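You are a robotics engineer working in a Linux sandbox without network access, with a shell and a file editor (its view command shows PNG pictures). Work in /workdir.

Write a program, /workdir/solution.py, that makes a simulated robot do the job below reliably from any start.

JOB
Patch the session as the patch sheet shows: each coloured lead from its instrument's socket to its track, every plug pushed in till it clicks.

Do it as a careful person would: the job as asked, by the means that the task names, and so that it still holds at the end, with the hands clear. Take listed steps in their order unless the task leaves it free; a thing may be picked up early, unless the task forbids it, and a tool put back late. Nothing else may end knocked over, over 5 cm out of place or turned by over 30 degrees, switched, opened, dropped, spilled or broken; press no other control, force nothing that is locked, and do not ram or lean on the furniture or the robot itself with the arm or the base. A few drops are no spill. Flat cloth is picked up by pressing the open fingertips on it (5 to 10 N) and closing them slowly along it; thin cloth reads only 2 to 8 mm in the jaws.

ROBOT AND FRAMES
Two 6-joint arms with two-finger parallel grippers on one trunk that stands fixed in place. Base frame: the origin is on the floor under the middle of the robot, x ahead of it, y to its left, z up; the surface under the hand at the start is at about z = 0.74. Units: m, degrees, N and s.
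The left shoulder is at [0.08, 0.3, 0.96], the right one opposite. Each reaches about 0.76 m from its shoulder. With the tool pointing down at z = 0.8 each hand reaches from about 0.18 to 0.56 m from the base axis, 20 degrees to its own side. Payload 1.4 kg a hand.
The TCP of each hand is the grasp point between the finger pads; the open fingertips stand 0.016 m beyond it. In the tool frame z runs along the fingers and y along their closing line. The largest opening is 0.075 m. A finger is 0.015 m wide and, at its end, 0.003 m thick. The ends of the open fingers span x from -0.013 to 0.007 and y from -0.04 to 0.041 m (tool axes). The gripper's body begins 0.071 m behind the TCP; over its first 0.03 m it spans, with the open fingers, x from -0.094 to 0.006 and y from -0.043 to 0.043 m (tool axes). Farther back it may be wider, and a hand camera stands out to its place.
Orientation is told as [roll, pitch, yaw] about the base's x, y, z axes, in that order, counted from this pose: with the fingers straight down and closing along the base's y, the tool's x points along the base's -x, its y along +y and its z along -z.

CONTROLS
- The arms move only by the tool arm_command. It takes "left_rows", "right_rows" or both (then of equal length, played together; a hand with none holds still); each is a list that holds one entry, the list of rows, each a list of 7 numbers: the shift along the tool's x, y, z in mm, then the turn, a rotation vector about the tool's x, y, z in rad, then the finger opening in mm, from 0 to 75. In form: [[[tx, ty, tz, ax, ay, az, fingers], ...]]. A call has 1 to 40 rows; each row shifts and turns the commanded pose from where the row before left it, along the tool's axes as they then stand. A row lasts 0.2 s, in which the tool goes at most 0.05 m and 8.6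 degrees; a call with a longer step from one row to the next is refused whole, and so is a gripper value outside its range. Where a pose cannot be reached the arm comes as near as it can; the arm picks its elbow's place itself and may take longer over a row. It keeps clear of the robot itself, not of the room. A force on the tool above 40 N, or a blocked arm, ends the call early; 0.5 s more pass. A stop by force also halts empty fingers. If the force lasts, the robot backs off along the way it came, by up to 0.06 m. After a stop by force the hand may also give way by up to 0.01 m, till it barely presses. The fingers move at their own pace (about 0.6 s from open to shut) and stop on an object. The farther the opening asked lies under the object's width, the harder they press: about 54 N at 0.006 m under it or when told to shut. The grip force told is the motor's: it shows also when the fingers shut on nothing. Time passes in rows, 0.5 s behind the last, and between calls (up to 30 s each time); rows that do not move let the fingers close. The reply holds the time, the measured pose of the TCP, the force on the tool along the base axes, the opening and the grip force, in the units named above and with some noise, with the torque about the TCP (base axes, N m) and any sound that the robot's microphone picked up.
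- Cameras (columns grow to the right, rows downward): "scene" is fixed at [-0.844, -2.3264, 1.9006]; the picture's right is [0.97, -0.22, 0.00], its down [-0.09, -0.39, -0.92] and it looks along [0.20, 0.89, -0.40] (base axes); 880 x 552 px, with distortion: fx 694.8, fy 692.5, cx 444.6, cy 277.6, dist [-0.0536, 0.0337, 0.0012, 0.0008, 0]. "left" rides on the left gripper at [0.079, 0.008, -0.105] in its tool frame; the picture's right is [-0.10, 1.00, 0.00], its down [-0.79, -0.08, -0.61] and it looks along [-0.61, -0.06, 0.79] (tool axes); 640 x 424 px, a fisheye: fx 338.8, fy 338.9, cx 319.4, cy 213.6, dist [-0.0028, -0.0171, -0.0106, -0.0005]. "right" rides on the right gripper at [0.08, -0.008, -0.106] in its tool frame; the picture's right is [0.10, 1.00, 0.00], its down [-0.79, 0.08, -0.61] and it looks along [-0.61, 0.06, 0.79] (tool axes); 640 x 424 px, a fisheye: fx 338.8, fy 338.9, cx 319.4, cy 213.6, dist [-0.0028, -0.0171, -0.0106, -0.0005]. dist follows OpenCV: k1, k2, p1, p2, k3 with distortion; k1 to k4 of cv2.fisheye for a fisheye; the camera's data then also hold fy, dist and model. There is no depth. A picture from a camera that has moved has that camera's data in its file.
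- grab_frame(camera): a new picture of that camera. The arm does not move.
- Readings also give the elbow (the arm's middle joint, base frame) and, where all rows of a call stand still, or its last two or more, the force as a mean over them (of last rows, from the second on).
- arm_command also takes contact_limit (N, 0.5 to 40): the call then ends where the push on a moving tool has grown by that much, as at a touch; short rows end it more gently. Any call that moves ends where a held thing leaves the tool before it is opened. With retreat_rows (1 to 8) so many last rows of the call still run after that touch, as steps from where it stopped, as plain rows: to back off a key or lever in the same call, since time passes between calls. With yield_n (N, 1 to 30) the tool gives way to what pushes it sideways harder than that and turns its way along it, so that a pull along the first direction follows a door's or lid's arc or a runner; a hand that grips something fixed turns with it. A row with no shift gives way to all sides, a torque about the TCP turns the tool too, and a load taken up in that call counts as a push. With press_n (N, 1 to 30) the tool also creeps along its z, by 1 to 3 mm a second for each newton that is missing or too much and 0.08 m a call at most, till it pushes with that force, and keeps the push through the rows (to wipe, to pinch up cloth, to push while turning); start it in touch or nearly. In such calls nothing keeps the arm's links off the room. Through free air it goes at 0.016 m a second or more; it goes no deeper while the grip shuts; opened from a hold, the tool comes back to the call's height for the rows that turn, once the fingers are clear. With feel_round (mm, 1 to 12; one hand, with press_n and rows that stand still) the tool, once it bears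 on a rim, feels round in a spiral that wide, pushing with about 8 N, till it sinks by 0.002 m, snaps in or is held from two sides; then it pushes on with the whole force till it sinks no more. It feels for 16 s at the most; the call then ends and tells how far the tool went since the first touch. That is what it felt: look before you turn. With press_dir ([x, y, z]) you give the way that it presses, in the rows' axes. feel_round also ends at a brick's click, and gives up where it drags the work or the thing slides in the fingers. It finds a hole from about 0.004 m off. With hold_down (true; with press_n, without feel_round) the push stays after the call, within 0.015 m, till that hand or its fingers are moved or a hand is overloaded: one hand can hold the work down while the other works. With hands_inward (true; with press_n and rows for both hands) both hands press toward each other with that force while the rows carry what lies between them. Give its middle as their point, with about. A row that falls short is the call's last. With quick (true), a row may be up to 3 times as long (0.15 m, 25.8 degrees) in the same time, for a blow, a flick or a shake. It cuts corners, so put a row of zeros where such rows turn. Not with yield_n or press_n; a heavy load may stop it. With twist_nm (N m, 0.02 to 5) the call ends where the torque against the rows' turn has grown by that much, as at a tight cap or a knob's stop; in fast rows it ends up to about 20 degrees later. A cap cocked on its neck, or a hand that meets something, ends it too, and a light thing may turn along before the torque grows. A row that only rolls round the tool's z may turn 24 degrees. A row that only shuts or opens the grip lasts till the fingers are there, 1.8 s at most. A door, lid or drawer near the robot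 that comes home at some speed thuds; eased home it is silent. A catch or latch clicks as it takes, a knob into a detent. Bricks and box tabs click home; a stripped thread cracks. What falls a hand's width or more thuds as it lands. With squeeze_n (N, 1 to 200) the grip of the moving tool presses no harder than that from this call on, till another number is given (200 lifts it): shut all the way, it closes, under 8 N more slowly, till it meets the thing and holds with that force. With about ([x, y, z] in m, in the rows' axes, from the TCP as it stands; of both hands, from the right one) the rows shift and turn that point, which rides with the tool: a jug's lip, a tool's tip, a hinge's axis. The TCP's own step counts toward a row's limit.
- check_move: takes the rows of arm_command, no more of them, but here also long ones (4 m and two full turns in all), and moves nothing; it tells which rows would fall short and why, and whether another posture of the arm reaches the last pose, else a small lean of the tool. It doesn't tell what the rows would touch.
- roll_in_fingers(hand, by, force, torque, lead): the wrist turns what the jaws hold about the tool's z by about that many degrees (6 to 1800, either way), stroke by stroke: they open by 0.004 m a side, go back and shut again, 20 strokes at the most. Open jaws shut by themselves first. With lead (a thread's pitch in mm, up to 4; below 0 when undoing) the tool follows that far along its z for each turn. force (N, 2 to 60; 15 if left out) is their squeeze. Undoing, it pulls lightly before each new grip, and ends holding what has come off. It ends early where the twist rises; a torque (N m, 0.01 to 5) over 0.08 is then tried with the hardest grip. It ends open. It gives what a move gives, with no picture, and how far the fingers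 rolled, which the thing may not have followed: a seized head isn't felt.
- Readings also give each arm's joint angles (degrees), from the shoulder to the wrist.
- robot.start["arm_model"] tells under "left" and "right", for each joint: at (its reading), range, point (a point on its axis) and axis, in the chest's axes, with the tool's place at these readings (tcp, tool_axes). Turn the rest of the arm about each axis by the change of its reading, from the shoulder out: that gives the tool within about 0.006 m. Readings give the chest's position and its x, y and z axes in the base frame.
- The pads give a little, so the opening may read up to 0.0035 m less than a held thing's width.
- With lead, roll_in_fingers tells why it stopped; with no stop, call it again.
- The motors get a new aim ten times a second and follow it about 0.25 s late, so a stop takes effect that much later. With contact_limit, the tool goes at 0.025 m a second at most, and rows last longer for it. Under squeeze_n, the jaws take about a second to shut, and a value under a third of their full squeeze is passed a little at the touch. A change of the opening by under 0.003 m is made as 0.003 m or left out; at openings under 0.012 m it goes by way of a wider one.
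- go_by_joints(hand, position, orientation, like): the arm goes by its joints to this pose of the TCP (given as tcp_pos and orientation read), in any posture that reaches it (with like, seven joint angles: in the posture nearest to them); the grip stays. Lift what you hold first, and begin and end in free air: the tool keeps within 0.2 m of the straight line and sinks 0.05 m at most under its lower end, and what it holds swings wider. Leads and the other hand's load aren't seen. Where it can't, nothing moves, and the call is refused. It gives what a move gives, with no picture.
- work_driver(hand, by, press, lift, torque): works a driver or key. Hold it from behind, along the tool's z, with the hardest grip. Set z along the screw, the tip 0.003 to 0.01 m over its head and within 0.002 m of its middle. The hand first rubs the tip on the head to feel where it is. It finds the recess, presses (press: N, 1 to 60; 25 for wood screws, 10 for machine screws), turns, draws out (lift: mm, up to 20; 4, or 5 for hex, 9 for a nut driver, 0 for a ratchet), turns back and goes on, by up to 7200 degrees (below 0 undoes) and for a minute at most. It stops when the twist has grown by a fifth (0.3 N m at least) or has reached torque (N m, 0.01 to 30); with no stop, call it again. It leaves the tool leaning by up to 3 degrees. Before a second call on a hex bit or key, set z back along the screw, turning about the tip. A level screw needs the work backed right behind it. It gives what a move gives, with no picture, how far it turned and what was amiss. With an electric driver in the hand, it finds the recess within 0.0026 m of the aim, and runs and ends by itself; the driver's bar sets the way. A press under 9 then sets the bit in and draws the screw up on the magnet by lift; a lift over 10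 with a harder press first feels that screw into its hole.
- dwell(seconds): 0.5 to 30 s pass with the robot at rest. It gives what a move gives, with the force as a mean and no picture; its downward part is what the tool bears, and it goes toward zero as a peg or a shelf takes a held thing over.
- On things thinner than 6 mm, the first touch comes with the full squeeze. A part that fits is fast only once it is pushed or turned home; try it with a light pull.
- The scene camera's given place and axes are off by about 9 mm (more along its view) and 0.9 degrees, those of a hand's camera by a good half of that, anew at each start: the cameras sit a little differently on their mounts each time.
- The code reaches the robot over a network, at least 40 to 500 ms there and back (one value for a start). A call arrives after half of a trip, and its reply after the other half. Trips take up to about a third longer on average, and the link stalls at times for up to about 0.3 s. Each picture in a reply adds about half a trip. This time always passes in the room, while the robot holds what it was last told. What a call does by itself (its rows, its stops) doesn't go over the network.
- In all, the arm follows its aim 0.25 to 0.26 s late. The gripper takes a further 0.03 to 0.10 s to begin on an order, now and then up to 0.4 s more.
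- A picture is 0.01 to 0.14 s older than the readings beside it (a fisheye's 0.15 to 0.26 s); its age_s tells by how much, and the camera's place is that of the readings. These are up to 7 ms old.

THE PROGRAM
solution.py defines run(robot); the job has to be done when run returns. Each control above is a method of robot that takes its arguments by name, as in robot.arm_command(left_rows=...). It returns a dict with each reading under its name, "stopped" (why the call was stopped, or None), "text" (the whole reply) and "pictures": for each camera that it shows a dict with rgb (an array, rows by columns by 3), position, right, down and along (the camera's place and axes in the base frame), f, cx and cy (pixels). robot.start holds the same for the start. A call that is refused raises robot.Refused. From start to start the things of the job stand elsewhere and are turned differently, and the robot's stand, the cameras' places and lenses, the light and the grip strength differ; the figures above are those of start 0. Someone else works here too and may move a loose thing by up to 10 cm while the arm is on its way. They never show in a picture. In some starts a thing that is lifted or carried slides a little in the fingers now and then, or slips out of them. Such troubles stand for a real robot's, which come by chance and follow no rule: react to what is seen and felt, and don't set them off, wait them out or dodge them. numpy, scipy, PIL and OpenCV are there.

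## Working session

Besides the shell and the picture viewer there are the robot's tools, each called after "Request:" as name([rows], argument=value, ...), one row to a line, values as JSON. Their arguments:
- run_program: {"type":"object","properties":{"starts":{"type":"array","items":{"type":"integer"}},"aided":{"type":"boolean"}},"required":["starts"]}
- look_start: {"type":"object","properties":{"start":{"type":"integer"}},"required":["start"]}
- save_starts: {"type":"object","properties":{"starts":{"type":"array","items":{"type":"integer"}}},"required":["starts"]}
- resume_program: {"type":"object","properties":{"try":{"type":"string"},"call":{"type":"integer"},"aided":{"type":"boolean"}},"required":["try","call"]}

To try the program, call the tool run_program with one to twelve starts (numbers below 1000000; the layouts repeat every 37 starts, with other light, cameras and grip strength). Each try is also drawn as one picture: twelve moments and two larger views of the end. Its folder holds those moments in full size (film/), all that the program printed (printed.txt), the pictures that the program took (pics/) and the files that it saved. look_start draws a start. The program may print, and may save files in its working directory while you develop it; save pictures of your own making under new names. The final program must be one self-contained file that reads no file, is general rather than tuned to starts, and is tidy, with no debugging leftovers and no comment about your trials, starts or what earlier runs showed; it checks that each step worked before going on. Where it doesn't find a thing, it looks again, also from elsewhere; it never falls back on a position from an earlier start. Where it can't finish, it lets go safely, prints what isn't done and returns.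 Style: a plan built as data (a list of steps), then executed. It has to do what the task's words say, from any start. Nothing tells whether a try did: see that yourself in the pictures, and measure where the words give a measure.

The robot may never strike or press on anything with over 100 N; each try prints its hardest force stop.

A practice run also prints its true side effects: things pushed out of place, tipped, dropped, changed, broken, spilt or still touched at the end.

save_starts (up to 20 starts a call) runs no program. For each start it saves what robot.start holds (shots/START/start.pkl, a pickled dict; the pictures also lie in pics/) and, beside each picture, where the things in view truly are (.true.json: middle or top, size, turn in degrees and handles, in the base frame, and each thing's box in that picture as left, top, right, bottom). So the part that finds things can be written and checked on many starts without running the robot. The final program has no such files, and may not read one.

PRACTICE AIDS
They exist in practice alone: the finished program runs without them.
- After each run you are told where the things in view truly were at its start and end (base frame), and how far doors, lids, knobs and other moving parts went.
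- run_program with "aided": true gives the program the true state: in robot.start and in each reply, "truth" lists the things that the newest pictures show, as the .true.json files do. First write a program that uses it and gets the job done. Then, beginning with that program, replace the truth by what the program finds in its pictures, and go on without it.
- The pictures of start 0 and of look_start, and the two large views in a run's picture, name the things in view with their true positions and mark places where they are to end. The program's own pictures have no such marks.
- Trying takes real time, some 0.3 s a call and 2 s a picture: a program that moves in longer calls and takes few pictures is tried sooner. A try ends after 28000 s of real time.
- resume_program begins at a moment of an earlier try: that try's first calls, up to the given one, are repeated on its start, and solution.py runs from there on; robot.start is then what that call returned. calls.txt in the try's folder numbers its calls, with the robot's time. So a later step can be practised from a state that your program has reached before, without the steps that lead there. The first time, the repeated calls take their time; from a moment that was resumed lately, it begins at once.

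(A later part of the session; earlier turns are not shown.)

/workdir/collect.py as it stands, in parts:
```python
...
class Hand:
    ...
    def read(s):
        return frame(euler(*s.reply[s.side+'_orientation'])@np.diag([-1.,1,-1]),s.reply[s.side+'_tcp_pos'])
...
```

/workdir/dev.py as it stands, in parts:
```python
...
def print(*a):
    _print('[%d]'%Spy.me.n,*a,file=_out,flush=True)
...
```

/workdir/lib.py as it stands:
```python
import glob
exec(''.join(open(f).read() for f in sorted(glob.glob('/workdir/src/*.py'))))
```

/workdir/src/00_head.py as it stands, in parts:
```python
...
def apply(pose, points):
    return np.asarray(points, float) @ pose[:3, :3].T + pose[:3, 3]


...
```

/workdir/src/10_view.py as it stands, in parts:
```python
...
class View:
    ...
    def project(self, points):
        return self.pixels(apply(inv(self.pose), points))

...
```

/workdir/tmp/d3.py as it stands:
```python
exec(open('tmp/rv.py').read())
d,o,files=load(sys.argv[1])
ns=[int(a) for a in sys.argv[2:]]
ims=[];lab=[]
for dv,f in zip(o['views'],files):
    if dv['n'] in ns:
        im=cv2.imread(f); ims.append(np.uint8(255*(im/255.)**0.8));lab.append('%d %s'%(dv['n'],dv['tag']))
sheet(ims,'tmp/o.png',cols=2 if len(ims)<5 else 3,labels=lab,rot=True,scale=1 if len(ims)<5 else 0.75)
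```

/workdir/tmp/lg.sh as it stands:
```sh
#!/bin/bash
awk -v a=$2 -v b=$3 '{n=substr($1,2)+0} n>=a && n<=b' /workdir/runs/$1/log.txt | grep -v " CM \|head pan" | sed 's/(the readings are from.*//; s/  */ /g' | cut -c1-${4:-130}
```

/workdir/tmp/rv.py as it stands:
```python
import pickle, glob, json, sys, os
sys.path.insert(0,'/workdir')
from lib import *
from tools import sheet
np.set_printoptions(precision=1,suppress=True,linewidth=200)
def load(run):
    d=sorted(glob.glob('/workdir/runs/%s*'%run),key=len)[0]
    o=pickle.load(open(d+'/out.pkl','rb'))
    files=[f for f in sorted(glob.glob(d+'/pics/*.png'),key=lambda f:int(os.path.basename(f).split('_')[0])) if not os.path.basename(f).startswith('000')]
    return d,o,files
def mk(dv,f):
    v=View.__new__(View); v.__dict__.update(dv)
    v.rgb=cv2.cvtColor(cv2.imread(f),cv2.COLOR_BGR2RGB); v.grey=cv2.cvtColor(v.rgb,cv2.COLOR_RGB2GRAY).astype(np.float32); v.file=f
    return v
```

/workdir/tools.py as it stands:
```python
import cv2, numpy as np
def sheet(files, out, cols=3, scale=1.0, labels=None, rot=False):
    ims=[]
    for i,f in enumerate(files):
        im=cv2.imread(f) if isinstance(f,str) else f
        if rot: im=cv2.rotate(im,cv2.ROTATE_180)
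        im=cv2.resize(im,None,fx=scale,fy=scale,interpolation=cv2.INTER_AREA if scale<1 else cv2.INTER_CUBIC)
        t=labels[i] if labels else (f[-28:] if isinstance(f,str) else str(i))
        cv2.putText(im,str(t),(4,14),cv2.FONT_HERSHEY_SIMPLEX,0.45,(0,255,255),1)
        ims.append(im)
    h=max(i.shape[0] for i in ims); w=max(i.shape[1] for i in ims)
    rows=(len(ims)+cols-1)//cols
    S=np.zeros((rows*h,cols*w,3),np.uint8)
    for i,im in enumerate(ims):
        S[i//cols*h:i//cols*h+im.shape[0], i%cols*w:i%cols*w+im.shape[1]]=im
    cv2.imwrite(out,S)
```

```bash
cd /workdir && tmp/lg.sh 021_start10 672 697 150; echo; tmp/lg.sh 021_start10 576 606 150
```

```text
[672] F 2 p 0.0 [-1.1 -1.9 0.3] [12.2 0.3 0.1] [ 0. 1. -1.] 
[673] F 2 p 0.0 [ 1.4 -2.4 -0.2] [12.1 0.4 0.1] [-1. 0. -2.] 
[674] F 2 p 0.0 [ 3.4 -2.4 -0.1] [12. 0.5 0.1] [-0. 0. -4.] 
[675] F 2 p 0.0 [ 4.8 -2.2 0.1] [12. 0.5 0.1] [ 0. 0. -3.] 
[684] purple plug into track 8: the plug does not find its socket
[689] depth_in purple 15 True 0.0 20.1
[691] found purple 1 [(-50, -212, 6), (-54, -352, -42)]
[691] purple plug into track 8 right 40 12 opening 34 lane None (-50, -212, 6)
[693] examine 0.87 [-1.3 0.8] free 0.73 [ 0.9 1.1 -1.1] [ 5.6 -3.1]
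[694] settle right [ 0.1 -1.7 1.8] [-0.2 0.1 0. ]
[695] settle right [-0.2 -0.5 -0.7] [ 0.4 0. -0. ]
[696] !! stopped in row 3 (right hand): the force on the tool passed its limit at 41 N 
[696] purple plug into track 8: the right arm stopped: stopped in row 3 (right hand): the force on the tool passed its limit at 41 N 

[576] examine 0.72 [-0.6 -1. ] free 0.66 [-2. -0.1 3.5] [-27.6 13. ]
[577] settle right [0.2 0.1 0.6] [-0.1 0.2 0.2]
[580] picked 0.0127 [-0.4 0.2 -0.9]
[586] found white 1 [(-47, -202, -18)]
[586] white plug into instrument socket 8 right 40 0 opening 34 lane None (-47, -202, -18)
[588] examine 0.7 [ 0.7 -0.5] free 0.71 [-1.7 -0.2 3.3] [-15.8 11.7]
[589] settle right [-0. 0.2 -0.2] [-0.1 0.3 -0.1]
[592] picked 0.013 [-1.3 -0.1 -1.4]
[595] !! stopped in row 1 (right hand): the force on the tool passed its limit at 40 N 
[598] found white 1 [(-47, -203, -20)]
[598] white plug into instrument socket 8 right 40 0 opening 34 lane None (-47, -203, -20)
[600] examine 0.75 [ 0.5 -0.8] free 0.71 [-1.6 -0.2 2.2] [-17.7 5. ]
[601] settle right [-0.4 -0.6 -0.3] [-0.3 0.2 -0.1]
[604] picked 0.0132 [ 0.6 -0.5 -0.6]
[606] bay True [ 4. -0.1 -0.5] [-0.1 0.3 -0.2] 18
[606] slide [-3. 0.2 0.1] 3.56 3.56
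[606] holder left -0.08 50 20 0.017
```

```bash
cd /workdir && tmp/lg.sh 021_start22 140 158 170; echo; tmp/lg.sh 021_start16 120 138 170; echo; tmp/lg.sh 021_start10 443 456 170; python3 tmp/d3.py 021_start22 146 148 154 160 162 164
```

```text
[144] found green 1 [(-49, -102, 23)]
[144] green plug into instrument socket 5 right 40 0 opening 34 lane None (-49, -102, 23)
[146] examine 0.58 [-2.9 -1.5] free 0.57 [ 0.8 0.1 -1.9] [23.6 -0.3]
[147] settle right [6.6 1.3 5.2] [ 1.1 -2.2 0.2]
[148] settle right [-4.7 -1.8 -2.7] [-0.7 1.5 -0.3]
[149] settle right [-2.4 -0. -0.9] [-0.2 0.7 -0.3]
[152] picked 0.0143 [ 3.3 -7.8 -1. ]
[153] resync right [ -2.7 -40.6 4.2 -205.9 -3.3 -95. ]
[154] !! heard: thud
[154] green plug into instrument socket 5: the plug slipped out of the fingers
[155] resync right [ 20. 10. -42.7 229.3 -0.1 93.2]
[157] !! heard: thud

[122] depth_in green 4 True 0.0 22.0
[124] found green 1 [(-41, -92, 35)]
[124] green plug into instrument socket 5 right 40 0 opening 34 lane None (-41, -92, 35)
[126] examine 0.63 [ 0.8 -0.6] free 0.55 [ 2.7 0.9 -1.1] [35.7 -1.5]
[127] settle right [-1.2 -1.7 -3.3] [-0.7 0.4 0.1]
[128] settle right [-0.6 -0.2 0.3] [-0.3 0.1 -0.1]
[131] picked 0.0133 [ 1.7 -1.5 -1. ]
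[132] resync right [ -21.7 -34.2 -13.1 -164.7 84.2 -51.1]
[134] bay False [ 1.7 -0.3 0. ] [0. 0. 0.1] 0
[134] green plug into instrument socket 5: the bay is not where it was
[135] !! stopped in row 8 (right hand): the force on the tool passed its limit at 46 N 

[445] found orange 1 [(-90, 113, -12)]
[445] orange plug into instrument socket 2 rearrange right (-90, 113, -12) to (-55, 230, 0) lane None
[447] examine 1.0 [-0.2 0.8] free 0.91 [ 1.2 0.4 -1.8] [-10.8 2.8]
[448] settle right [0.7 0.9 1.3] [ 0.1 -0.3 0.1]
[451] picked 0.013 [-1. -0.2 -1.2]
[452] resync right [ -6.5 -17.3 16. -70.5 14.5 3.7]
[454] !! stopped in row 4 (right hand): the force on the tool passed its limit at 43 N 
[454] orange plug into instrument socket 2: the right arm stopped: stopped in row 4 (right hand): the force on the tool passed its limit at 43 N 
```

```bash
cd /workdir && cat > tmp/d8.py <<'E'
exec(open('tmp/rv.py').read())
ims=[];lab=[]
for a in sys.argv[1:]:
    run,ns=a.split(':'); ns=[int(n) for n in ns.split(',')]
    d,o,files=load(run)
    for dv,f in zip(o['views'],files):
        if dv['n'] in ns:
            im=cv2.imread(f); ims.append(np.uint8(255*(im/255.)**0.8));lab.append('%s %d %s'%(run[4:],dv['n'],dv['tag']))
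sheet(ims,'tmp/o.png',cols=2 if len(ims)<5 else 3,labels=lab,rot=True,scale=1 if len(ims)<5 else 0.75)
E
python3 tmp/d8.py 021_start22:144,146 021_start16:124,126,134 021_start10:445,447,459,461,463
```

```text
(no output)
```

View /workdir/tmp/o.png

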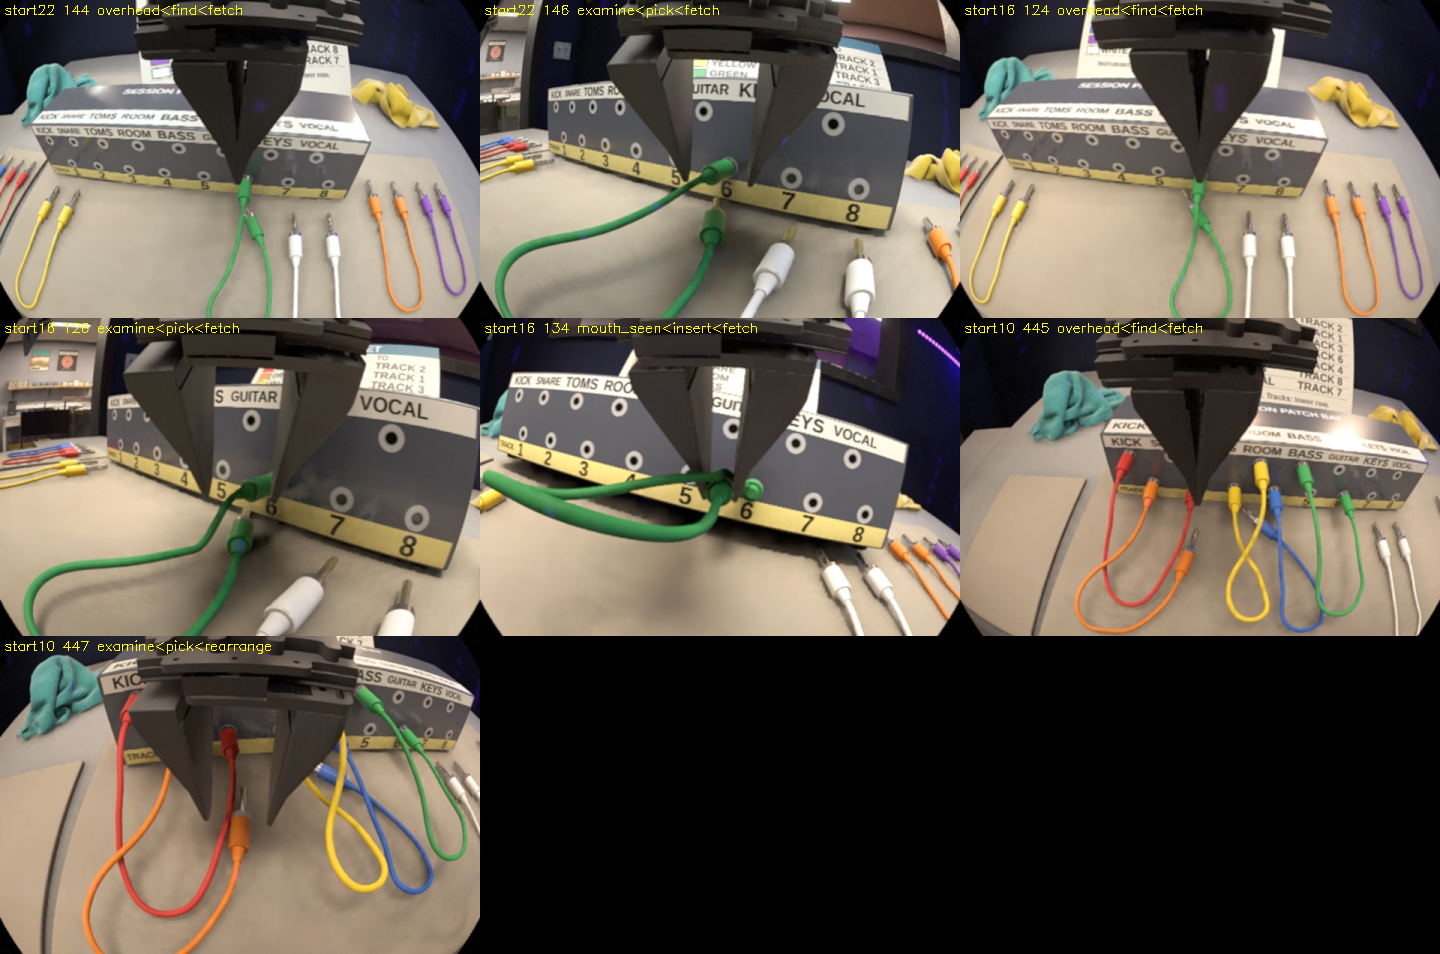

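```bash
cd /workdir && for c in green blue yellow red orange white purple; do echo "== $c"; for r in 020_start2 021_start{0,3,5,16,10,12,22}; do echo -n "${r#*start}: "; grep -hE "^\[[0-9]+\] $c plug into [a-z ]+[0-9] (right|left|rearr)" runs/$r/log.txt | head -5 | sed -E 's/^\[[0-9]+\] \w+ plug into //; s/instrument socket /U/; s/track /L/; s/opening /o/; s/lane None//; s/lane (-?0\.[0-9]{3})[0-9]*/ln\1/; s/rearrange/RE/; s/right/R/; s/left/Lf/; s/, /,/g; s/  */ /g' | tr '\n' '|'; echo; done; done | cut -c1-230
```

```text
== green
2: L6 R 40 0 o34 (-72,-93,0)|U5 R 40 0 o34 (-56,-34,16)|
0: L6 R 40 0 o34 (-73,-92,0)|U5 R 40 0 o34 (-57,-35,15)|
3: L6 R 40 0 o34 (-72,-93,1)|U5 R 40 0 o34 (-54,-32,20)|
5: L6 R 40 0 o34 (-72,-93,0)|U5 R 40 0 o34 (-59,-36,15)|
16: L6 R 40 0 o34 (-72,-93,0)|L6 R 40 0 o34 (-73,-47,0)|U5 R 40 0 o34 (-56,-99,24)|U5 R 40 0 o34 (-41,-92,35)|
10: L6 RE R (-73,-92,0) to (-60,-90,0) |L6 R 40 0 o34 (-59,-92,2)|U5 R 40 0 o34 (-59,-36,17)|U5 R 40 0 o34 (-58,-37,17)|
12: L6 RE R (-73,-93,0) to (-60,-91,0) |L6 R 40 0 o34 (-58,-90,2)|U5 R 40 0 o34 (-58,-37,15)|U5 R 40 0 o34 (-58,-37,15)|
22: L6 RE R (-72,-93,1) to (-60,-91,0) |L6 R 40 0 o34 (-60,-92,1)|L6 RE R (-72,-49,0) to (-60,-51,0) |L6 R 40 0 o34 (-58,-55,-3)|L6 R 40 0 o34 (-61,-93,1)|
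== blue
2: L4 Lf 40 -20 o34 ln0.057 (-42,388,-5)|U6 R 40 0 o34 (-57,38,-8)|U6 R 40 0 o34 (-47,61,2)|
0: L4 Lf 40 -12 o34 ln0.057 (-23,385,-2)|U6 R 40 0 o34 (-64,54,5)|
3: L4 Lf 40 -20 o34 ln0.057 (-16,379,0)|U6 R 40 0 o34 (-64,54,4)|
5: L4 Lf 40 -12 o34 ln0.057 (-30,394,-3)|U6 R 40 0 o34 (-54,62,0)|
16: L4 Lf 40 0 o34 ln0.057 (-34,390,-6)|U6 R 40 0 o34 (-66,71,-3)|
10: L4 Lf 40 -12 o34 ln0.057 (-50,389,2)|L4 Lf 40 -12 o34 ln0.057 (-52,433,2)|
12: L4 R 40 -12 o34 ln0.057 (-36,392,1)|U6 RE R (-87,59,6) to (-58,61,0) |U6 R 40 0 o34 (-55,76,16)|
22: L4 R 40 0 o34 ln0.057 (-26,389,-2)|U6 RE R (-86,75,22) to (-59,61,0) |U6 R 40 0 o34 (-60,62,4)|U6 R 40 0 o34 (-59,61,4)|U6 R 40 0 o34 (-59,61,4)|
== yellow
2: L3 R 40 0 o34 (-70,149,1)|U4 R 40 0 o34 (-66,187,39)|
0: L3 R 40 0 o34 (-71,150,1)|U4 R 40 0 o34 (-68,187,39)|
3: L3 R 40 0 o34 (-71,149,1)|U4 R 40 0 o34 (-68,185,38)|
5: L3 R 40 0 o34 (-73,149,0)|U4 R 40 0 o34 (-68,187,39)|
16: L3 R 40 0 o34 (-73,149,0)|U4 R 40 0 o34 (-70,189,32)|U4 R 40 0 o34 (-53,180,24)|
10: L3 RE R (-73,149,1) to (-59,70,0) |L3 R 40 0 o34 (-60,72,-4)|U4 R 40 0 o34 (-70,185,40)|
12: L3 RE R (-72,149,1) to (-58,71,0) |L3 R 40 0 o34 (-58,71,-4)|U4 R 40 0 o34 (-69,185,39)|U4 R 40 0 o34 (-68,186,41)|
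22: L3 RE R (-71,150,0) to (-59,72,0) |L3 R 40 0 o34 (-59,72,-9)|U4 R 40 0 o34 (-69,186,39)|
== red
2: L2 Lf 40 0 o34 (-50,294,-5)|L2 Lf 40 0 o34 (-47,110,-30)|L2 Lf 40 0 o34 (-51,113,-32)|L2 Lf 40 0 o34 (-51,109,-32)|L2 Lf 40 0 o34 (-50,110,-32)|
0: L2 Lf 40 0 o34 (-27,291,-2)|U1 Lf 40 0 o34 (-38,307,51)|
3: L2 Lf 40 0 o34 (-15,286,0)|U1 Lf 40 0 o34 (-52,284,47)|
5: L2 Lf 40 0 o34 (-34,302,-4)|U1 Lf 40 0 o34 (-48,307,54)|
16: L2 Lf 40 0 o34 (-43,298,-6)|U1 Lf 40 0 o34 (-54,299,48)|
10: L2 Lf 40 0 o34 (-44,297,3)|U1 Lf 40 0 o34 (-59,306,57)|
12: L2 Lf 40 0 o34 (-33,299,0)|U1 R 40 0 o34 (-50,306,57)|U1 Lf 40 0 o34 (-49,192,21)|
22: L2 Lf 40 0 o34 (-29,294,-2)|U1 Lf 40 0 o34 (-40,313,53)|
== orange
2: L1 R 40 12 o34 ln0.217 (-11,-307,1)|U2 Lf 40 0 o34 (-64,217,3)|
0: L1 R 40 12 o34 ln0.217 (-11,-308,0)|U2 Lf 40 0 o34 (-91,215,8)|U2 Lf 40 0 o34 (-69,223,14)|
3: L1 R 40 12 o34 ln0.217 (-12,-307,1)|U2 Lf 40 0 o34 (-72,216,-2)|
5: L1 R 40 12 o34 ln0.217 (-14,-309,0)|U2 Lf 40 0 o34 (-62,220,13)|
16: L1 R 40 12 o34 ln0.217 (-14,-307,0)|U2 Lf 40 0 o34 (-53,249,10)|
10: L1 R 40 12 o34 ln0.087 (-14,-265,-1)|U2 RE R (-90,113,-12) to (-55,230,0) |
12: L1 R 40 12 o34 ln0.217 (-14,-309,1)|L1 Lf 40 12 o34 (-50,219,-36)|U2 R 40 0 o34 ln0.092 (-80,232,97)|U2 R 40 0 o34 (-105,187,48)|U2 Lf 40 0 o28 (-38,255,39)|
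22: L1 R 40 12 o34 ln0.217 (-14,-310,0)|U2 Lf 28 0 o34 (-70,210,-1)|U2 Lf 32 0 o34 (-69,208,-1)|U2 Lf 32 0 o34 (-69,208,-2)|U2 Lf 32 0 o34 (-68,208,-1)|
== white
2: L7 R 40 0 o34 (-69,-150,-3)|U8 R 40 0 o34 (-59,-203,-24)|
0: L7 R 40 0 o34 (-70,-150,-1)|U8 R 40 0 o34 (-59,-202,-22)|
3: L7 R 40 0 o34 (-70,-150,-3)|U8 R 40 0 o34 (-58,-206,-26)|
5: L7 R 40 0 o34 (-71,-150,-2)|U8 R 40 0 o34 (-56,-207,-28)|U8 R 40 0 o34 (-49,-204,-23)|U8 R 40 0 o34 (-49,-201,-20)|
16: L7 R 40 0 o34 (-72,-144,6)|U8 R 40 0 o34 (-70,-190,-1)|U8 R 40 0 o34 (-85,-187,-19)|U8 R 40 0 o34 (-85,-188,-19)|
10: L7 RE R (-71,-149,-2) to (-57,-140,0) |L7 R 40 0 o34 (-54,-141,-2)|U8 R 40 0 o34 (-58,-204,-30)|U8 R 40 0 o34 (-47,-202,-18)|U8 R 40 0 o34 (-47,-203,-20)|
12: U8 R 40 12 o34 (-61,-149,-1)|
22: L7 RE R (-70,-150,0) to (-57,-141,0) |L7 R 40 0 o34 (-56,-142,0)|U8 R 40 0 o34 (-56,-205,-24)|
== purple
2: L8 R 40 12 o34 (-10,-361,-1)|U7 R 40 0 o34 (-48,-360,-48)|U7 R 40 0 o34 (-50,-236,-11)|
0: L8 R 40 12 o34 (-9,-362,-1)|U7 R 40 0 o34 (-50,-358,-49)|
3: L8 R 40 12 o34 (-9,-361,0)|U7 R 40 0 o34 (-48,-358,-51)|
5: L8 R 40 12 o34 (-12,-362,-1)|L8 R 40 12 o34 (-50,-209,14)|U7 R 40 0 o34 (-51,-357,-47)|
16: L8 R 40 12 o34 (-13,-361,-1)|U7 R 40 0 o34 (-94,-339,-52)|
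10: L8 R 40 12 o34 (-14,-361,0)|L8 R 40 12 o34 (-50,-212,6)|L8 R 40 12 o34 (-52,-351,-38)|L8 R 40 12 o34 (-52,-250,-2)|L8 R 40 12 o34 (-48,-208,-12)|
12: L8 R 40 12 o34 ln-0.122 (-10,-405,-1)|U7 RE R (-79,-97,10) to (-68,-102,-4) |U7 R 36 0 o34 (-66,-98,9)|U7 R 40 -12 o34 (-66,-98,8)|U7 R 36 0 o34 (-66,-98,8)|
22: L8 R 40 12 o34 (-12,-361,-1)|U7 R 40 0 o34 (-55,-356,-48)|U7 R 40 0 o34 (-54,-234,-10)|
```

```bash
cd /workdir && tmp/lg.sh 021_start10 636 677 100 | grep -v "hold \|holder"; echo; tmp/lg.sh 021_start10 710 757 100 | grep -v "hold \|holder\|settle"
```

```text
[636] picked 0.0127 [ 0.1 -0. -1. ]
[638] bay True [ 5.8 -0.7 0.2] [-0. 0.2 -0.1] 15
[638] slide [ 6. 0.8 -1.9] 2.9 2.9
[644] bay True [ 5.9 -0.8 -0. ] [-0. 0.2 -0.1] 15
[644] slide [ 6. 0.8 -1.9] 2.98 2.98
[645] settle right [-2. -0.9 0.3] [-0.6 0.2 0.2]
[646] F 2 p 0.0 [-4.5 -0.8 -2.2] [11.7 1. 0. ] [-7. -0. 3.] 
[647] F 2 p 0.0 [-1.8 -1.4 -0.1] [11.7 -0.2 -0. ] [ 1. 0. -3.] 
[648] F 2 p 0.0 [ 1.8 -1.8 0.2] [11.5 -0.1 -0.2] [ 0. -1. -0.] 
[649] F 2 p 0.0 [ 4.7 -1.2 -0.1] [11.6 0.2 -0.1] [-0. 0. -1.] 
[651] settle right [-0.7 0.1 -0.4] [-0.2 -0. 0.2]
[652] F 2 p 0.0 [-2.3 -1. 0.2] [11.7 0.6 -0.2] [-2. 1. -0.] 
[653] F 2 p 0.0 [ 0.7 -1.4 0.7] [11.7 0.3 -0.3] [ 0. -1. -3.] 
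[654] F 2 p 0.0 [ 2.9 -1.3 0.7] [11.4 0.4 -0. ] [-1. -0. -3.] 
[655] F 2 p 0.0 [ 5.5 -1.1 0.5] [11.7 0.3 0. ] [-4. -1. -1.] 
[657] settle right [ 1.2 -1.5 1.3] [-0.2 -0.7 0.1]
[658] settle right [-2.5 1.2 -3.1] [-0. 0.9 0.1]
[659] settle right [-0.4 -0.7 1.1] [0.1 0.3 0. ]
[660] F 2 p 0.0 [ 1.1 -1.3 0. ] [12.1 -0.2 -0.2] [ 1. -0. -2.] 
[661] F 2 p 0.0 [ 5. -1.6 -0.7] [12. -0.1 -0.4] [ 1. 0. -3.] 
[662] F 2 p 0.0 [ 5.4 -0.4 -2.8] [12.3 0.8 -0.2] [-7. -1. 7.] 
[663] F 2 p 0.0 [ 5.2 -0.2 -3.1] [12.5 0.9 -0.1] [-6. -1. 5.] 
[665] settle right [-0.9 -0.9 0.5] [-0.1 0.3 -0.2]
[666] F 2 p 0.0 [-1.5 -1.1 -1. ] [11.6 0.6 -0.5] [-1. 0. -2.] 
[667] F 2 p 0.0 [ 1.6 -1.1 -0.6] [11.7 0.3 -0.3] [ 1. 1. -4.] 
[668] F 2 p 0.0 [ 4.1 -1.1 -0.7] [11.6 0.8 -0.4] [-2. 0. -1.] 
[669] F 2 p 0.0 [ 5.9 -1.4 -0.7] [11.9 0.7 -0.6] [-0. -0. -2.] 
[671] settle right [-0.2 -1.2 1.3] [-0. 0.2 0.1]
[672] F 2 p 0.0 [-1.1 -1.9 0.3] [12.2 0.3 0.1] [ 0. 1. -1.] 
[673] F 2 p 0.0 [ 1.4 -2.4 -0.2] [12.1 0.4 0.1] [-1. 0. -2.] 
[674] F 2 p 0.0 [ 3.4 -2.4 -0.1] [12. 0.5 0.1] [-0. 0. -4.] 
[675] F 2 p 0.0 [ 4.8 -2.2 0.1] [12. 0.5 0.1] [ 0. 0. -3.] 

[710] picked 0.0135 [ 1. 2.3 -1.4]
[712] bay True [ 5.8 -0.9 0.1] [-0.1 0.2 -0.1] 14
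[712] slide [ 3. 1. -1.3] 2.89 2.89
[718] bay True [ 5.9 -0.8 -0.1] [-0. 0.3 -0.1] 14
[718] slide [ 3. 0.6 -1.3] 2.83 2.83
[720] F 2 p 0.0 [-2.1 -0.1 -0.4] [12.2 0.4 0.2] [-4. -1. 3.] 
[721] F 2 p 0.0 [-2.2 0.1 -1. ] [12.4 0.6 0.1] [-9. -1. 9.] 
[722] F 2 p 0.0 [-2.5 0.1 -1.8] [12.3 0.7 0.2] [-12. -1. 9.] 
[723] F 2 p 0.0 [-2.5 0.1 -1.7] [12.4 0.7 0.3] [-7. -1. 3.] 
[727] F 2 p 0.0 [-1.5 -1.1 0.4] [12. 0.3 -0.4] [-2. 0. -1.] 
[728] F 2 p 0.0 [ 0.1 -1.6 0.1] [11.9 0.4 -0.4] [ 0. 0. -3.] 
[729] F 2 p 0.0 [ 2.3 -1.8 -0.1] [11.9 0.6 -0.5] [-0. -0. -2.] 
[730] F 2 p 0.0 [ 5.1 -0.9 0.3] [12. 0.2 -0.3] [ 1. -0. -5.] 
[733] F 2 p 0.0 [-1.5 0. -1.9] [12.3 0.3 0. ] [-4. 0. 4.] 
[734] F 2 p 0.0 [-1.4 0.3 -3.2] [12.4 0.7 -0.1] [-11. -2. 10.] 
[735] F 2 p 0.0 [-1.4 0.9 -3.9] [12.8 0.8 -0. ] [-12. 0. 11.] 
[736] F 2 p 0.0 [ 1.3 -1.2 -2.9] [12.3 0.5 -0.3] [-1. 1. -3.] 
[739] F 2 p 0.0 [-2.6 0. -1.9] [11.9 0.5 -0.7] [-3. -0. -1.] 
[740] F 2 p 0.0 [-1.5 -0.3 -2.4] [11.9 0.6 -0.4] [-2. -0. -2.] 
[741] F 2 p 0.0 [ 0.6 -0.4 -2.4] [11.8 0.3 -0.3] [-0. -1. -1.] 
[742] F 2 p 0.0 [ 2. -1. -2.1] [11.9 0.4 -0.7] [ 3. -1. -7.] 
[745] F 2 p 0.0 [-2.3 -1.6 -1.4] [12.1 0.4 -0.1] [-2. 0. -2.] 
[746] F 2 p 0.0 [-0.9 -1.4 -1.8] [12.2 0.5 -0. ] [-0. -0. -2.] 
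[747] F 2 p 0.0 [ 0.9 -1.7 -2.3] [12.3 0.5 -0.1] [-1. -0. -2.] 
[748] F 2 p 0.0 [ 2.4 -1.3 -1.8] [12.4 0.5 0.1] [ 2. 2. -3.] 
[756] !! stopped in row 1 (right hand): the force on the tool passed its limit at 40 N 
[757] purple plug into track 8: the plug does not find its socket
```

```bash
cd /workdir && tmp/lg.sh 021_start12 484 556 110 | grep -v "settle" | awk 'NR<14 || NR%2==0' | head -50; tmp/lg.sh 021_start12 370 380 110
```

```text
[486] examine 0.76 [-1.3 1.6] free 0.8 [ 0.5 0.2 -0.8] [-35.8 -4.3]
[490] picked 0.0133 [0.9 0. 0.9]
[492] bay True [5.2 0. 0.4] [ 0.2 0. -0.4] 13
[492] slide [ 0. -0.4 0.4] 3.34 3.34
[492] holder right 0.06 50 40 0.015
[496] hold 6 [2.2 0.7 1.5] [0.2 0.2 6.6]
[497] hold 21.0 [-1.1 1.1 -3.2] [-1.2 0.9 19.9]
[498] bay True [ 5.1 -0.4 0.3] [ 0.2 0.1 -0.4] 14
[498] slide [ 3. -0.5 -0.4] 3.29 3.29
[502] F 2 p 0.0 [ 1.6 1.2 -0.6] [12.4 -0.2 -0.1] [-2. 4. -3.] 
[503] F 2 p 0.0 [7. 0.9 0.4] [12.2 -0.2 0.3] [-0. 0. -1.] 
[504] F 4 p 0.0 [9.8 1.2 0.2] [12.3 0.2 -0.2] [-5. -0. 0.] 
[505] F 4 p-0.1 [11.1 1.4 -0. ] [12.4 0.6 -0.3] [-5. -0. -1.] 
[506] F 7 p-0.3 [15.7 1.2 0.7] [11.7 -0.4 0.4] [-4. -2. -1.] 
[508] F11 p-0.2 [17.9 2.8 -0.3] [12.3 0.2 -0. ] [-13. 2. 0.] 
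[510] F17 p-0.5 [20.3 3. 0.8] [11.4 -0.4 0. ] [-17. -2. 1.] 
[512] F20 p-0.1 [30.4 4.4 -0.9] [11.4 -0.2 0.7] [-20. 2. -3.] SNAP
[522] depth_in orange 8 True 0.74 29.3
[530] bay False [ 5.8 -0.1 0. ] [ 0. 0. -0.4] 5
[534] hold 6 [0.9 1. 1. ] [-0.7 0. 5.1]
[536] bay False [ 5.8 -0.1 0. ] [ 0. 0. -0.4] 5
[538] F 8 p 0.1 [31.4 3. -0.6] [12.3 0.1 0.2] [-8. 2. -1.] 
[540] F14 p-0.0 [32.6 2.9 0.2] [11.9 0.2 0.2] [-14. -1. 1.] 
[542] F20 p-0.2 [33.8 4.9 -0.7] [12. 0.2 0.3] [-23. 2. -0.] 
[544] F26 p-0.3 [35. 5.7 -0.8] [11.4 0.1 0.2] [-30. 0. 0.] 
[546] F28 p-0.4 [36.4 5.5 -0.1] [10.8 0.2 0.4] [-29. -3. 0.] 
[548] F28 p-0.5 [37. 7. -1.7] [11.5 0.4 0.3] [-31. 2. -1.] 
[550] F28 p-0.6 [39. 7.1 -1.2] [11.3 0. 0.3] [-30. 2. -0.] 
[371] picked 0.0133 [ 1.1 -0.5 -1.2]
[373] bay True [ 3.7 -0.2 -0.6] [ 0.2 0.1 -0.4] 14
[373] slide [ 0. 0.4 -0.4] 3.47 3.47
[378] red plug into instrument socket 1: the free hand cannot hold the bay
```

```bash
cd /workdir && python3 -c "
import cv2,numpy as np
a=[cv2.imread('runs/021_start10/film/'+f) for f in ('00_0s.png','04_302s.png')]
print(a[0].shape)
h,w=a[0].shape[:2]
o=np.hstack([cv2.resize(np.uint8(255*(i[int(h*.15):int(h*.75),int(w*.5):int(w*.92)]/255.)**0.55),None,fx=700/(w*.42),fy=700/(w*.42),interpolation=cv2.INTER_CUBIC) for i in a]);cv2.imwrite('tmp/o.png',o)"; grep -h depth_in runs/021_start{0,5,10,22,3,16}/log.txt | awk '$6>0.25{print $7}' | sort -n | tr '\n' ' '
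```

```text
(400, 640, 3)
-26.3 -26.2 -26.1 -26.0 -26.0 -23.9 6.6 6.7 17.8 24.9 27.4 27.4 27.5 27.5 27.6 27.8 27.9 27.9 27.9 28.0 28.0 28.0 28.0 28.0 28.0 28.1 28.1 28.1 28.1 28.1 28.1 28.1 28.1 28.1 28.2 28.2 28.2 28.2 28.2 28.2 28.2 28.2 28.2 28.2 28.3 28.3 28.3 28.3 28.3 28.3 28.3 28.4 28.4 28.4 28.4 28.4 28.5 28.5 28.5 28.5 28.5 28.5 28.5 28.6 28.6 28.6 28.6 28.6 28.6 28.6 28.6 28.6 28.7 28.7 28.7 28.7 28.7 28.8 28.8 28.8 28.8 28.8 28.8 28.8 28.8 28.8 28.8 28.9 28.9 28.9 28.9 28.9 28.9 28.9 28.9 28.9 28.9 28.9 29.0 29.0 29.0 29.0 29.0 29.0 29.0 29.0 29.0 29.0 29.0 29.0 29.1 29.1 29.1 29.1 29.1 29.1 29.1 29.2 29.2 29.2 29.2 29.2 29.2 29.2 29.2 29.2 29.3 29.3 29.3 29.3 29.3 29.3 29.3 29.3 29.3 29.3 29.3 29.3 29.3 29.3 29.3 29.3 29.3 29.4 29.4 29.4 29.4 29.4 29.4 29.4 29.4 29.4 29.4 29.5 29.5 29.5 29.5 29.5 29.5 29.5 29.5 29.5 29.5 29.5 29.5 29.5 29.5 29.5 29.6 29.6 29.6 29.6 29.6 29.6 29.6 29.6 29.6 29.6 29.6 29.6 29.7 29.7 29.7 29.7 29.7 29.7 29.7 29.7 29.7 29.7 29.7 29.7 29.7 29.7 29.7 29.7 29.7 29.7 29.8 29.8 29.8 29.8 29.8 29.8 29.9 29.9 29.9 29.9 29.9 29.9 29.9 29.9 29.9 30.0 30.0 30.0 30.0 30.0 30.0 30.0 30.1 30.1 30.2 30.2 30.2 30.3 30.3 30.3 30.4 30.4 30.5 30.5 30.6 30.7 31.1 31.5 34.3 34.4 34.6 34.6 34.6 34.7 34.7 
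```

View /workdir/tmp/o.png

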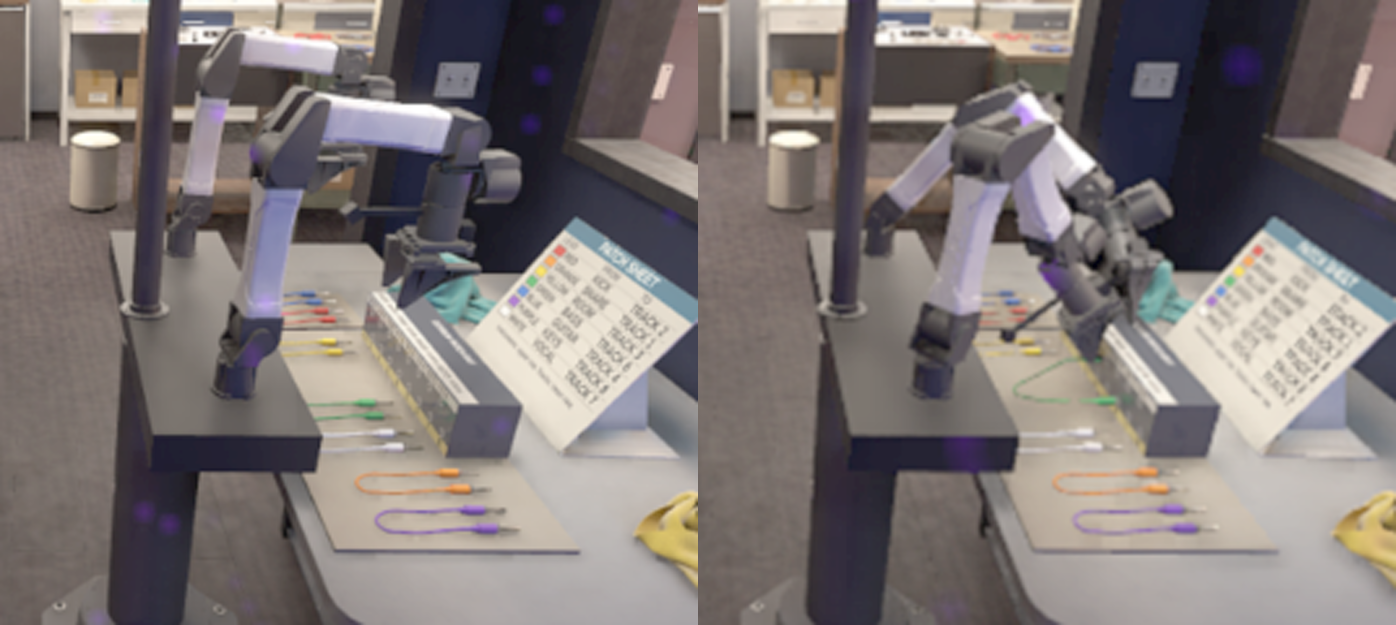

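```bash
cd /workdir && for r in 021_start{0,3,5,16,10,12,22}; do grep -h " slide " runs/$r/log.txt | sed 's/[][]/ /g' | awk -v r=${r#*start} '{q=$6/$7; n++; if(q>1.015) printf "%s@%s(%s,%s)%.2f/%.2f ", r,$1,$3,$5,$6,$7} END{print " n="n}'; done; echo; for r in 021_start{0,3,5,16,10,12,22}; do grep -h " examine " runs/$r/log.txt | sed 's/[][]/ /g' | awk -v r=${r#*start} '{n++; if($12>4.5||$12<-4.5) printf "%s@%s l%s f%s z%s p%s| ", r,$1,$3,$7,$10,$12} END{print " n="n}'; done
```

```text
0@420(3.,0.2)3.64/3.57  n=28
3@148(12.,-3.5)3.31/3.18 3@154(12.,-3.5)3.18/3.07 3@186(15.,-2.1)2.34/1.96 3@546(-9.,2.8)3.20/3.15 3@552(-9.,2.8)3.06/2.96 3@582(-6.,3.1)3.35/3.29 3@647(-12.,2.9)3.12/3.04  n=28
 n=30
 n=26
10@169(3.,0.3)2.84/2.64 10@175(3.,0.3)2.67/2.49 10@546(-9.,1.7)3.22/3.12 10@552(-9.,1.7)3.43/3.31  n=28
12@864(0.,1.6)3.86/3.37  n=29
22@255(-9.,6.5)3.85/3.04 22@706(-3.,-0.4)3.33/3.25 22@712(-3.,-0.4)3.50/3.37  n=24

0@392 l0.76 f0.57 z1.7 p15.1| 0@552 l0.77 f0.74 z-1.1 p-5.2|  n=15
3@326 l0.63 f0.58 z-1. p-4.8| 3@540 l0.69 f0.58 z1.8 p4.8| 3@640 l0.67 f0.74 z2.3 p-5.|  n=14
5@234 l0.65 f0.55 z-1.6 p-5.| 5@438 l0.72 f0.65 z0.7 p7.4| 5@451 l0.72 f0.69 z1.5 p7.5| 5@463 l0.71 f0.64 z1.6 p5.4| 5@588 l0.76 f0.74 z-0.7 p-5.3|  n=17
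16@308 l0.63 f0.55 z-1.5 p-8.2| 16@520 l0.66 f0.62 z1.7 p5.8| 16@616 l0.81 f0.66 z-0.3 p-5.3|  n=19
10@576 l0.72 f0.66 z3.5 p13.| 10@588 l0.7 f0.71 z3.3 p11.7| 10@600 l0.75 f0.71 z2.2 p5.|  n=24
12@53 l0.7 f0.71 z1.3 p5.9| 12@825 l0.29 f0.57 z6.4 p13.| 12@839 l0.46 f0.4 z9.3 p12.4| 12@968 l0.77 f0.67 z1.1 p5.1|  n=27
22@51 l0.56 f0.6 z-0.5 p6.7| 22@567 l0.82 f0.79 z-2.5 p-6.3| 22@577 l0.83 f0.81 z-2.7 p-6.4| 22@608 l0.79 f0.79 z-2.2 p-5.| 22@629 l0.84 f0.79 z-2.4 p-6.5| 22@647 l0.79 f0.64 z2.5 p5.8| 22@766 l0.78 f0.63 z-0.9 p-6.3|  n=35
```

```bash
cd /workdir && cat src/20_panel.py | sed -n 1,147p
```

```text
# ---------------------------------------------------------------- the bay's front panel

def ring_pattern(step, half):
    radius = np.hypot(*np.meshgrid(*[np.arange(-half, half + 1) * step] * 2))
    pattern = np.where(radius < 0.00385, -0.3, np.where(radius < 0.008, 1.0, 0.0)).astype(np.float32)
    return cv2.GaussianBlur(pattern, (0, 0), max(0.0006 / step, 0.7))


class Panel:
    """Finds the bay in a picture by its socket rings and, once learnt, by its lettering."""

    STEP, HALF = 0.0005, 18

    def __init__(self):
        self.marks = [(socket, ring_pattern(self.STEP, self.HALF)) for socket in SOCKETS]

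    def patch(self, view, to_camera, middle, wide, high=None):
        """The panel round a place as seen from the front, and whether the place is in the picture."""
        y, z = np.meshgrid(*[-np.arange(-half, half + 1) * self.STEP for half in (wide, high or wide)])
        pixels = view.pixels(apply(to_camera, middle + np.stack([0 * y, y, z], -1)))
        return sample(view.grey, pixels), view.inside(pixels[high or wide, wide], 8)

    def usual_look(self, views, place, wide, high=None):
        """What most of the surveyed pictures show at a place, or None."""
        cuts = [self.patch(view, inv(view.surveyed), place, wide, high) for view in views]
        cuts = [standard(cut) for cut, seen in cuts if seen]
        usual = np.median(cuts, 0) if len(cuts) >= 3 else None
        alike = [cut for cut in cuts if usual is not None and (cut * usual).mean() > 0.85 * usual.std()]
        return np.mean(alike, 0).astype(np.float32) if len(alike) >= 2 else None

    def learn(self, views):
        """Adds the labels and the numbers as marks, for they stay in sight when the sockets are full."""
        places = [s + (0, side, LABEL_OFFSET) for s in UPPER for side in (-0.011, 0.011)]
        places += [s - (0, 0, LABEL_OFFSET) for s in LOWER] + [LOWER[0] + (0, 0.033, -LABEL_OFFSET)]
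        looks = [(place, self.usual_look(views, place, self.HALF)) for place in places]
        self.marks += [(place, look) for place, look in looks if look is not None]

    def matches(self, view, to_camera, reach):
        points, pixels = [], []
        for middle, pattern in self.marks:
            cut, seen = self.patch(view, to_camera, middle, self.HALF + int(reach / self.STEP))
            if seen:
                best, (u, v) = peak(cv2.matchTemplate(cut, pattern, cv2.TM_CCOEFF_NORMED))
                if best > 0.8:
                    points.append(middle)
                    pixels.append(view.pixels(apply(to_camera, middle - np.array([0, u, v]) * self.STEP)))
        return np.array(points), np.array(pixels)

    @staticmethod
    def solve(view, bay, points, pixels, firmness, blur):
        """The bay's pose that fits the marks; firmness holds it level, as the guess has it."""
        to_camera = inv(view.pose)

        def misfit(six):
            seen = view.pixels(apply(to_camera @ bay @ twist(six), points))
            return np.r_[(seen - pixels).ravel() / blur, six[:3] / 0.05, six[3:] * (firmness, firmness, 10)]

        fit = least_squares(misfit, np.zeros(6), loss="cauchy", x_scale=0.01)
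        errors = norm(fit.fun[:-6].reshape(-1, 2), axis=1) * blur
        return bay @ twist(fit.x), errors

    def track(self, view, bay, reach=0.008, firmness=100):
        """The bay's pose near a guess, or None."""
        guess = bay
        for search, blurs in ((reach, (3.0, 0.7)), (0.002, (0.3,))):
            points, pixels = self.matches(view, inv(view.pose) @ bay, search)
            if len(points) < 5:
                return None
            for blur in blurs:
                bay, errors = self.solve(view, bay if blur < 0.5 else guess, points, pixels, firmness, blur)
        good = points[errors < 0.8]
        lettered = len(self.marks) == len(SOCKETS) or (norm(good[:, None] - SOCKETS, axis=2).min(1) > 0.01).sum() >= 2
        view.marks = len(good)  # dbg
        return bay if len(good) >= 6 and np.ptp(good[:, 1]) > 0.1 and lettered else None

    def regain(self, view, bay):
        """The pose of a bay that has been pushed away from a known one, or None."""
        steps = np.arange(-0.12, 0.121, 0.02)
        guesses = [bay @ placed(x, y, 0, yaw) for x in steps for y in steps for yaw in (0, -9, 9, -18, 18)]
        guesses.sort(key=lambda guess: -len(self.matches(view, inv(view.pose) @ guess, 0.012)[0]))
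        options = [found for found in (self.track(view, guess, 0.012) for guess in guesses[:12]) if found is not None]
        return max(options, key=lambda b: len(self.matches(view, inv(view.pose) @ b, 0.002)[0]), default=None)

    def survey(self, view, bay):
        """Gives a view its camera's pose as the bay shows it, and the weights that tell how sure that is."""
        view.surveyed = inv(bay) @ view.pose
        points, _ = self.matches(view, inv(view.surveyed), 0.002)
        seen = [view.pixels(apply(inv(displaced(view.surveyed, six)), points)).ravel()
                for six in np.vstack([np.zeros(6), np.eye(6) * 1e-5])]
        slopes = (np.array(seen[1:]) - seen[0]) / 1e-5 / 0.2
        doubt = inv(slopes @ slopes.T + np.eye(6)) + np.diag([0.0004] * 3 + [0.002] * 3) ** 2
        view.trust = np.linalg.cholesky(inv(doubt)).T

    def search(self, view):
        """The bay's pose with no guess at it, or None."""
        y, z = np.meshgrid(view.pose[1, 3] + np.arange(0.7, -0.7, -0.001), np.arange(0.95, 0.65, -0.001))
        planes = []
        for distance in view.pose[0, 3] + 0.12 * 1.1 ** np.arange(16):
            pixels = view.project(np.stack([0 * y + distance, y, z], -1))
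            score = cv2.matchTemplate(sample(view.grey, pixels), ring_pattern(0.001, 10), cv2.TM_CCOEFF_NORMED)
            score[~view.inside(pixels)[10:-10, 10:-10]] = 0
            rows, columns = (index[:40] for index in local_maxima(score, 0.55, 11))
            at = rows + 10, columns + 10
            planes.append((score[rows, columns][:14].sum(), distance, np.c_[y[at], z[at]], pixels[at]))
        for _, distance, spots, pixels in sorted(planes, key=lambda plane: -plane[0])[:3]:
            pairs = self.lattice(spots)
            if len(pairs) < 9:
                continue
            sockets, found = np.array(pairs).T
            guess = shift(distance, *(spots[found] - SOCKETS[sockets, 1:]).mean(0))
            for blur in (30.0, 2.0):
                guess, _ = self.solve(view, guess, SOCKETS[sockets], pixels[found], 1, blur)
            options = [self.track(view, guess @ shift(y=0.05 * k), 0.005, 1) for k in (-2, -1, 0, 1, 2)]
            options = [(len(self.matches(view, inv(view.pose) @ b, 0.002)[0]), b) for b in options if b is not None]
            options.sort(key=lambda option: -option[0])
            if options and options[0][0] >= 13 and (len(options) == 1 or options[1][0] < options[0][0]):
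                return options[0][1]
        return None

    @staticmethod
    def lattice(spots):
        """The largest set of (socket, spot) pairs that lie as the two rows of sockets do."""
        model, best = SOCKETS[:, 1:], []
        for first in spots[:25]:
            for second in spots:
                along = second - first
                if not (-0.066 < along[0] < -0.036 and abs(along[1]) < 0.012):
                    continue
                size = norm(along) / 0.05
                axes = np.array([-along, [along[1], -along[0]]]) / 0.05
                for anchor in (1, 3, 5, 9, 11, 13):
                    expected = first + (model - model[anchor]) @ axes
                    for _ in range(3):
                        gaps = norm(expected[:, None] - spots, axis=2)
                        near = np.nonzero(gaps.min(1) < 0.009 * size)[0]
                        if len(near) < 5 or min((near < 8).sum(), (near >= 8).sum()) < 2:
                            break
                        mapping = cv2.findHomography(model[near], spots[gaps.argmin(1)[near]])[0]
                        if mapping is None:
                            break
                        expected = cv2.perspectiveTransform(model[None], mapping)[0]
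                    else:
                        if len(near) > len(best):
                            best = list(zip(near, gaps.argmin(1)[near]))
        return best
```

```bash
cd /workdir && cat > tmp/e1.py <<'E'
exec(open('tmp/rv.py').read())
ims=[];lab=[]
for a in sys.argv[1:]:
    run,ns=a.split(':'); ns=[int(n) for n in ns.split(',')] if ns else None
    d,o,files=load(run); last=-99
    for dv,f in zip(o['views'],files):
        if dv.get('held') is None or 'mouth_seen' not in dv['tag']: continue
        if (ns is None and dv['n']>last+9) or (ns and dv['n'] in ns):
            last=dv['n']
            v=mk(dv,f); P=v.tool@v.held
            c=v.project(apply(P,(0,0,0.002))); S=3; R=40
            M=np.array([[-S,0,S*(c[0]+R)],[0,-S,S*(c[1]+R)]])
            im=cv2.warpAffine(cv2.cvtColor(v.rgb,cv2.COLOR_RGB2BGR),M,(2*R*S,2*R*S),flags=cv2.INTER_CUBIC)
            im=np.uint8(255*(im/255.)**0.7)
            a=np.radians(np.arange(0,360,30))
            for x,r,col in((-0.013,0.0071,(0,255,255)),(0.013,0.0067,(255,0,255)),(0.047,0.001,(0,0,255))):
                for p in v.project(apply(P,np.c_[0*a+x,r*np.cos(a),r*np.sin(a)])):
                    q=M@np.r_[p,1]; cv2.circle(im,(int(q[0]),int(q[1])),1,col,-1)
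            ims.append(im);lab.append('%s %d'%(run[9:],dv['n']))
sheet(ims,'tmp/o.png',cols=7,labels=lab,rot=False,scale=1)
E
python3 tmp/e1.py 021_start3: 021_start10:
```

```text
(no output)
```

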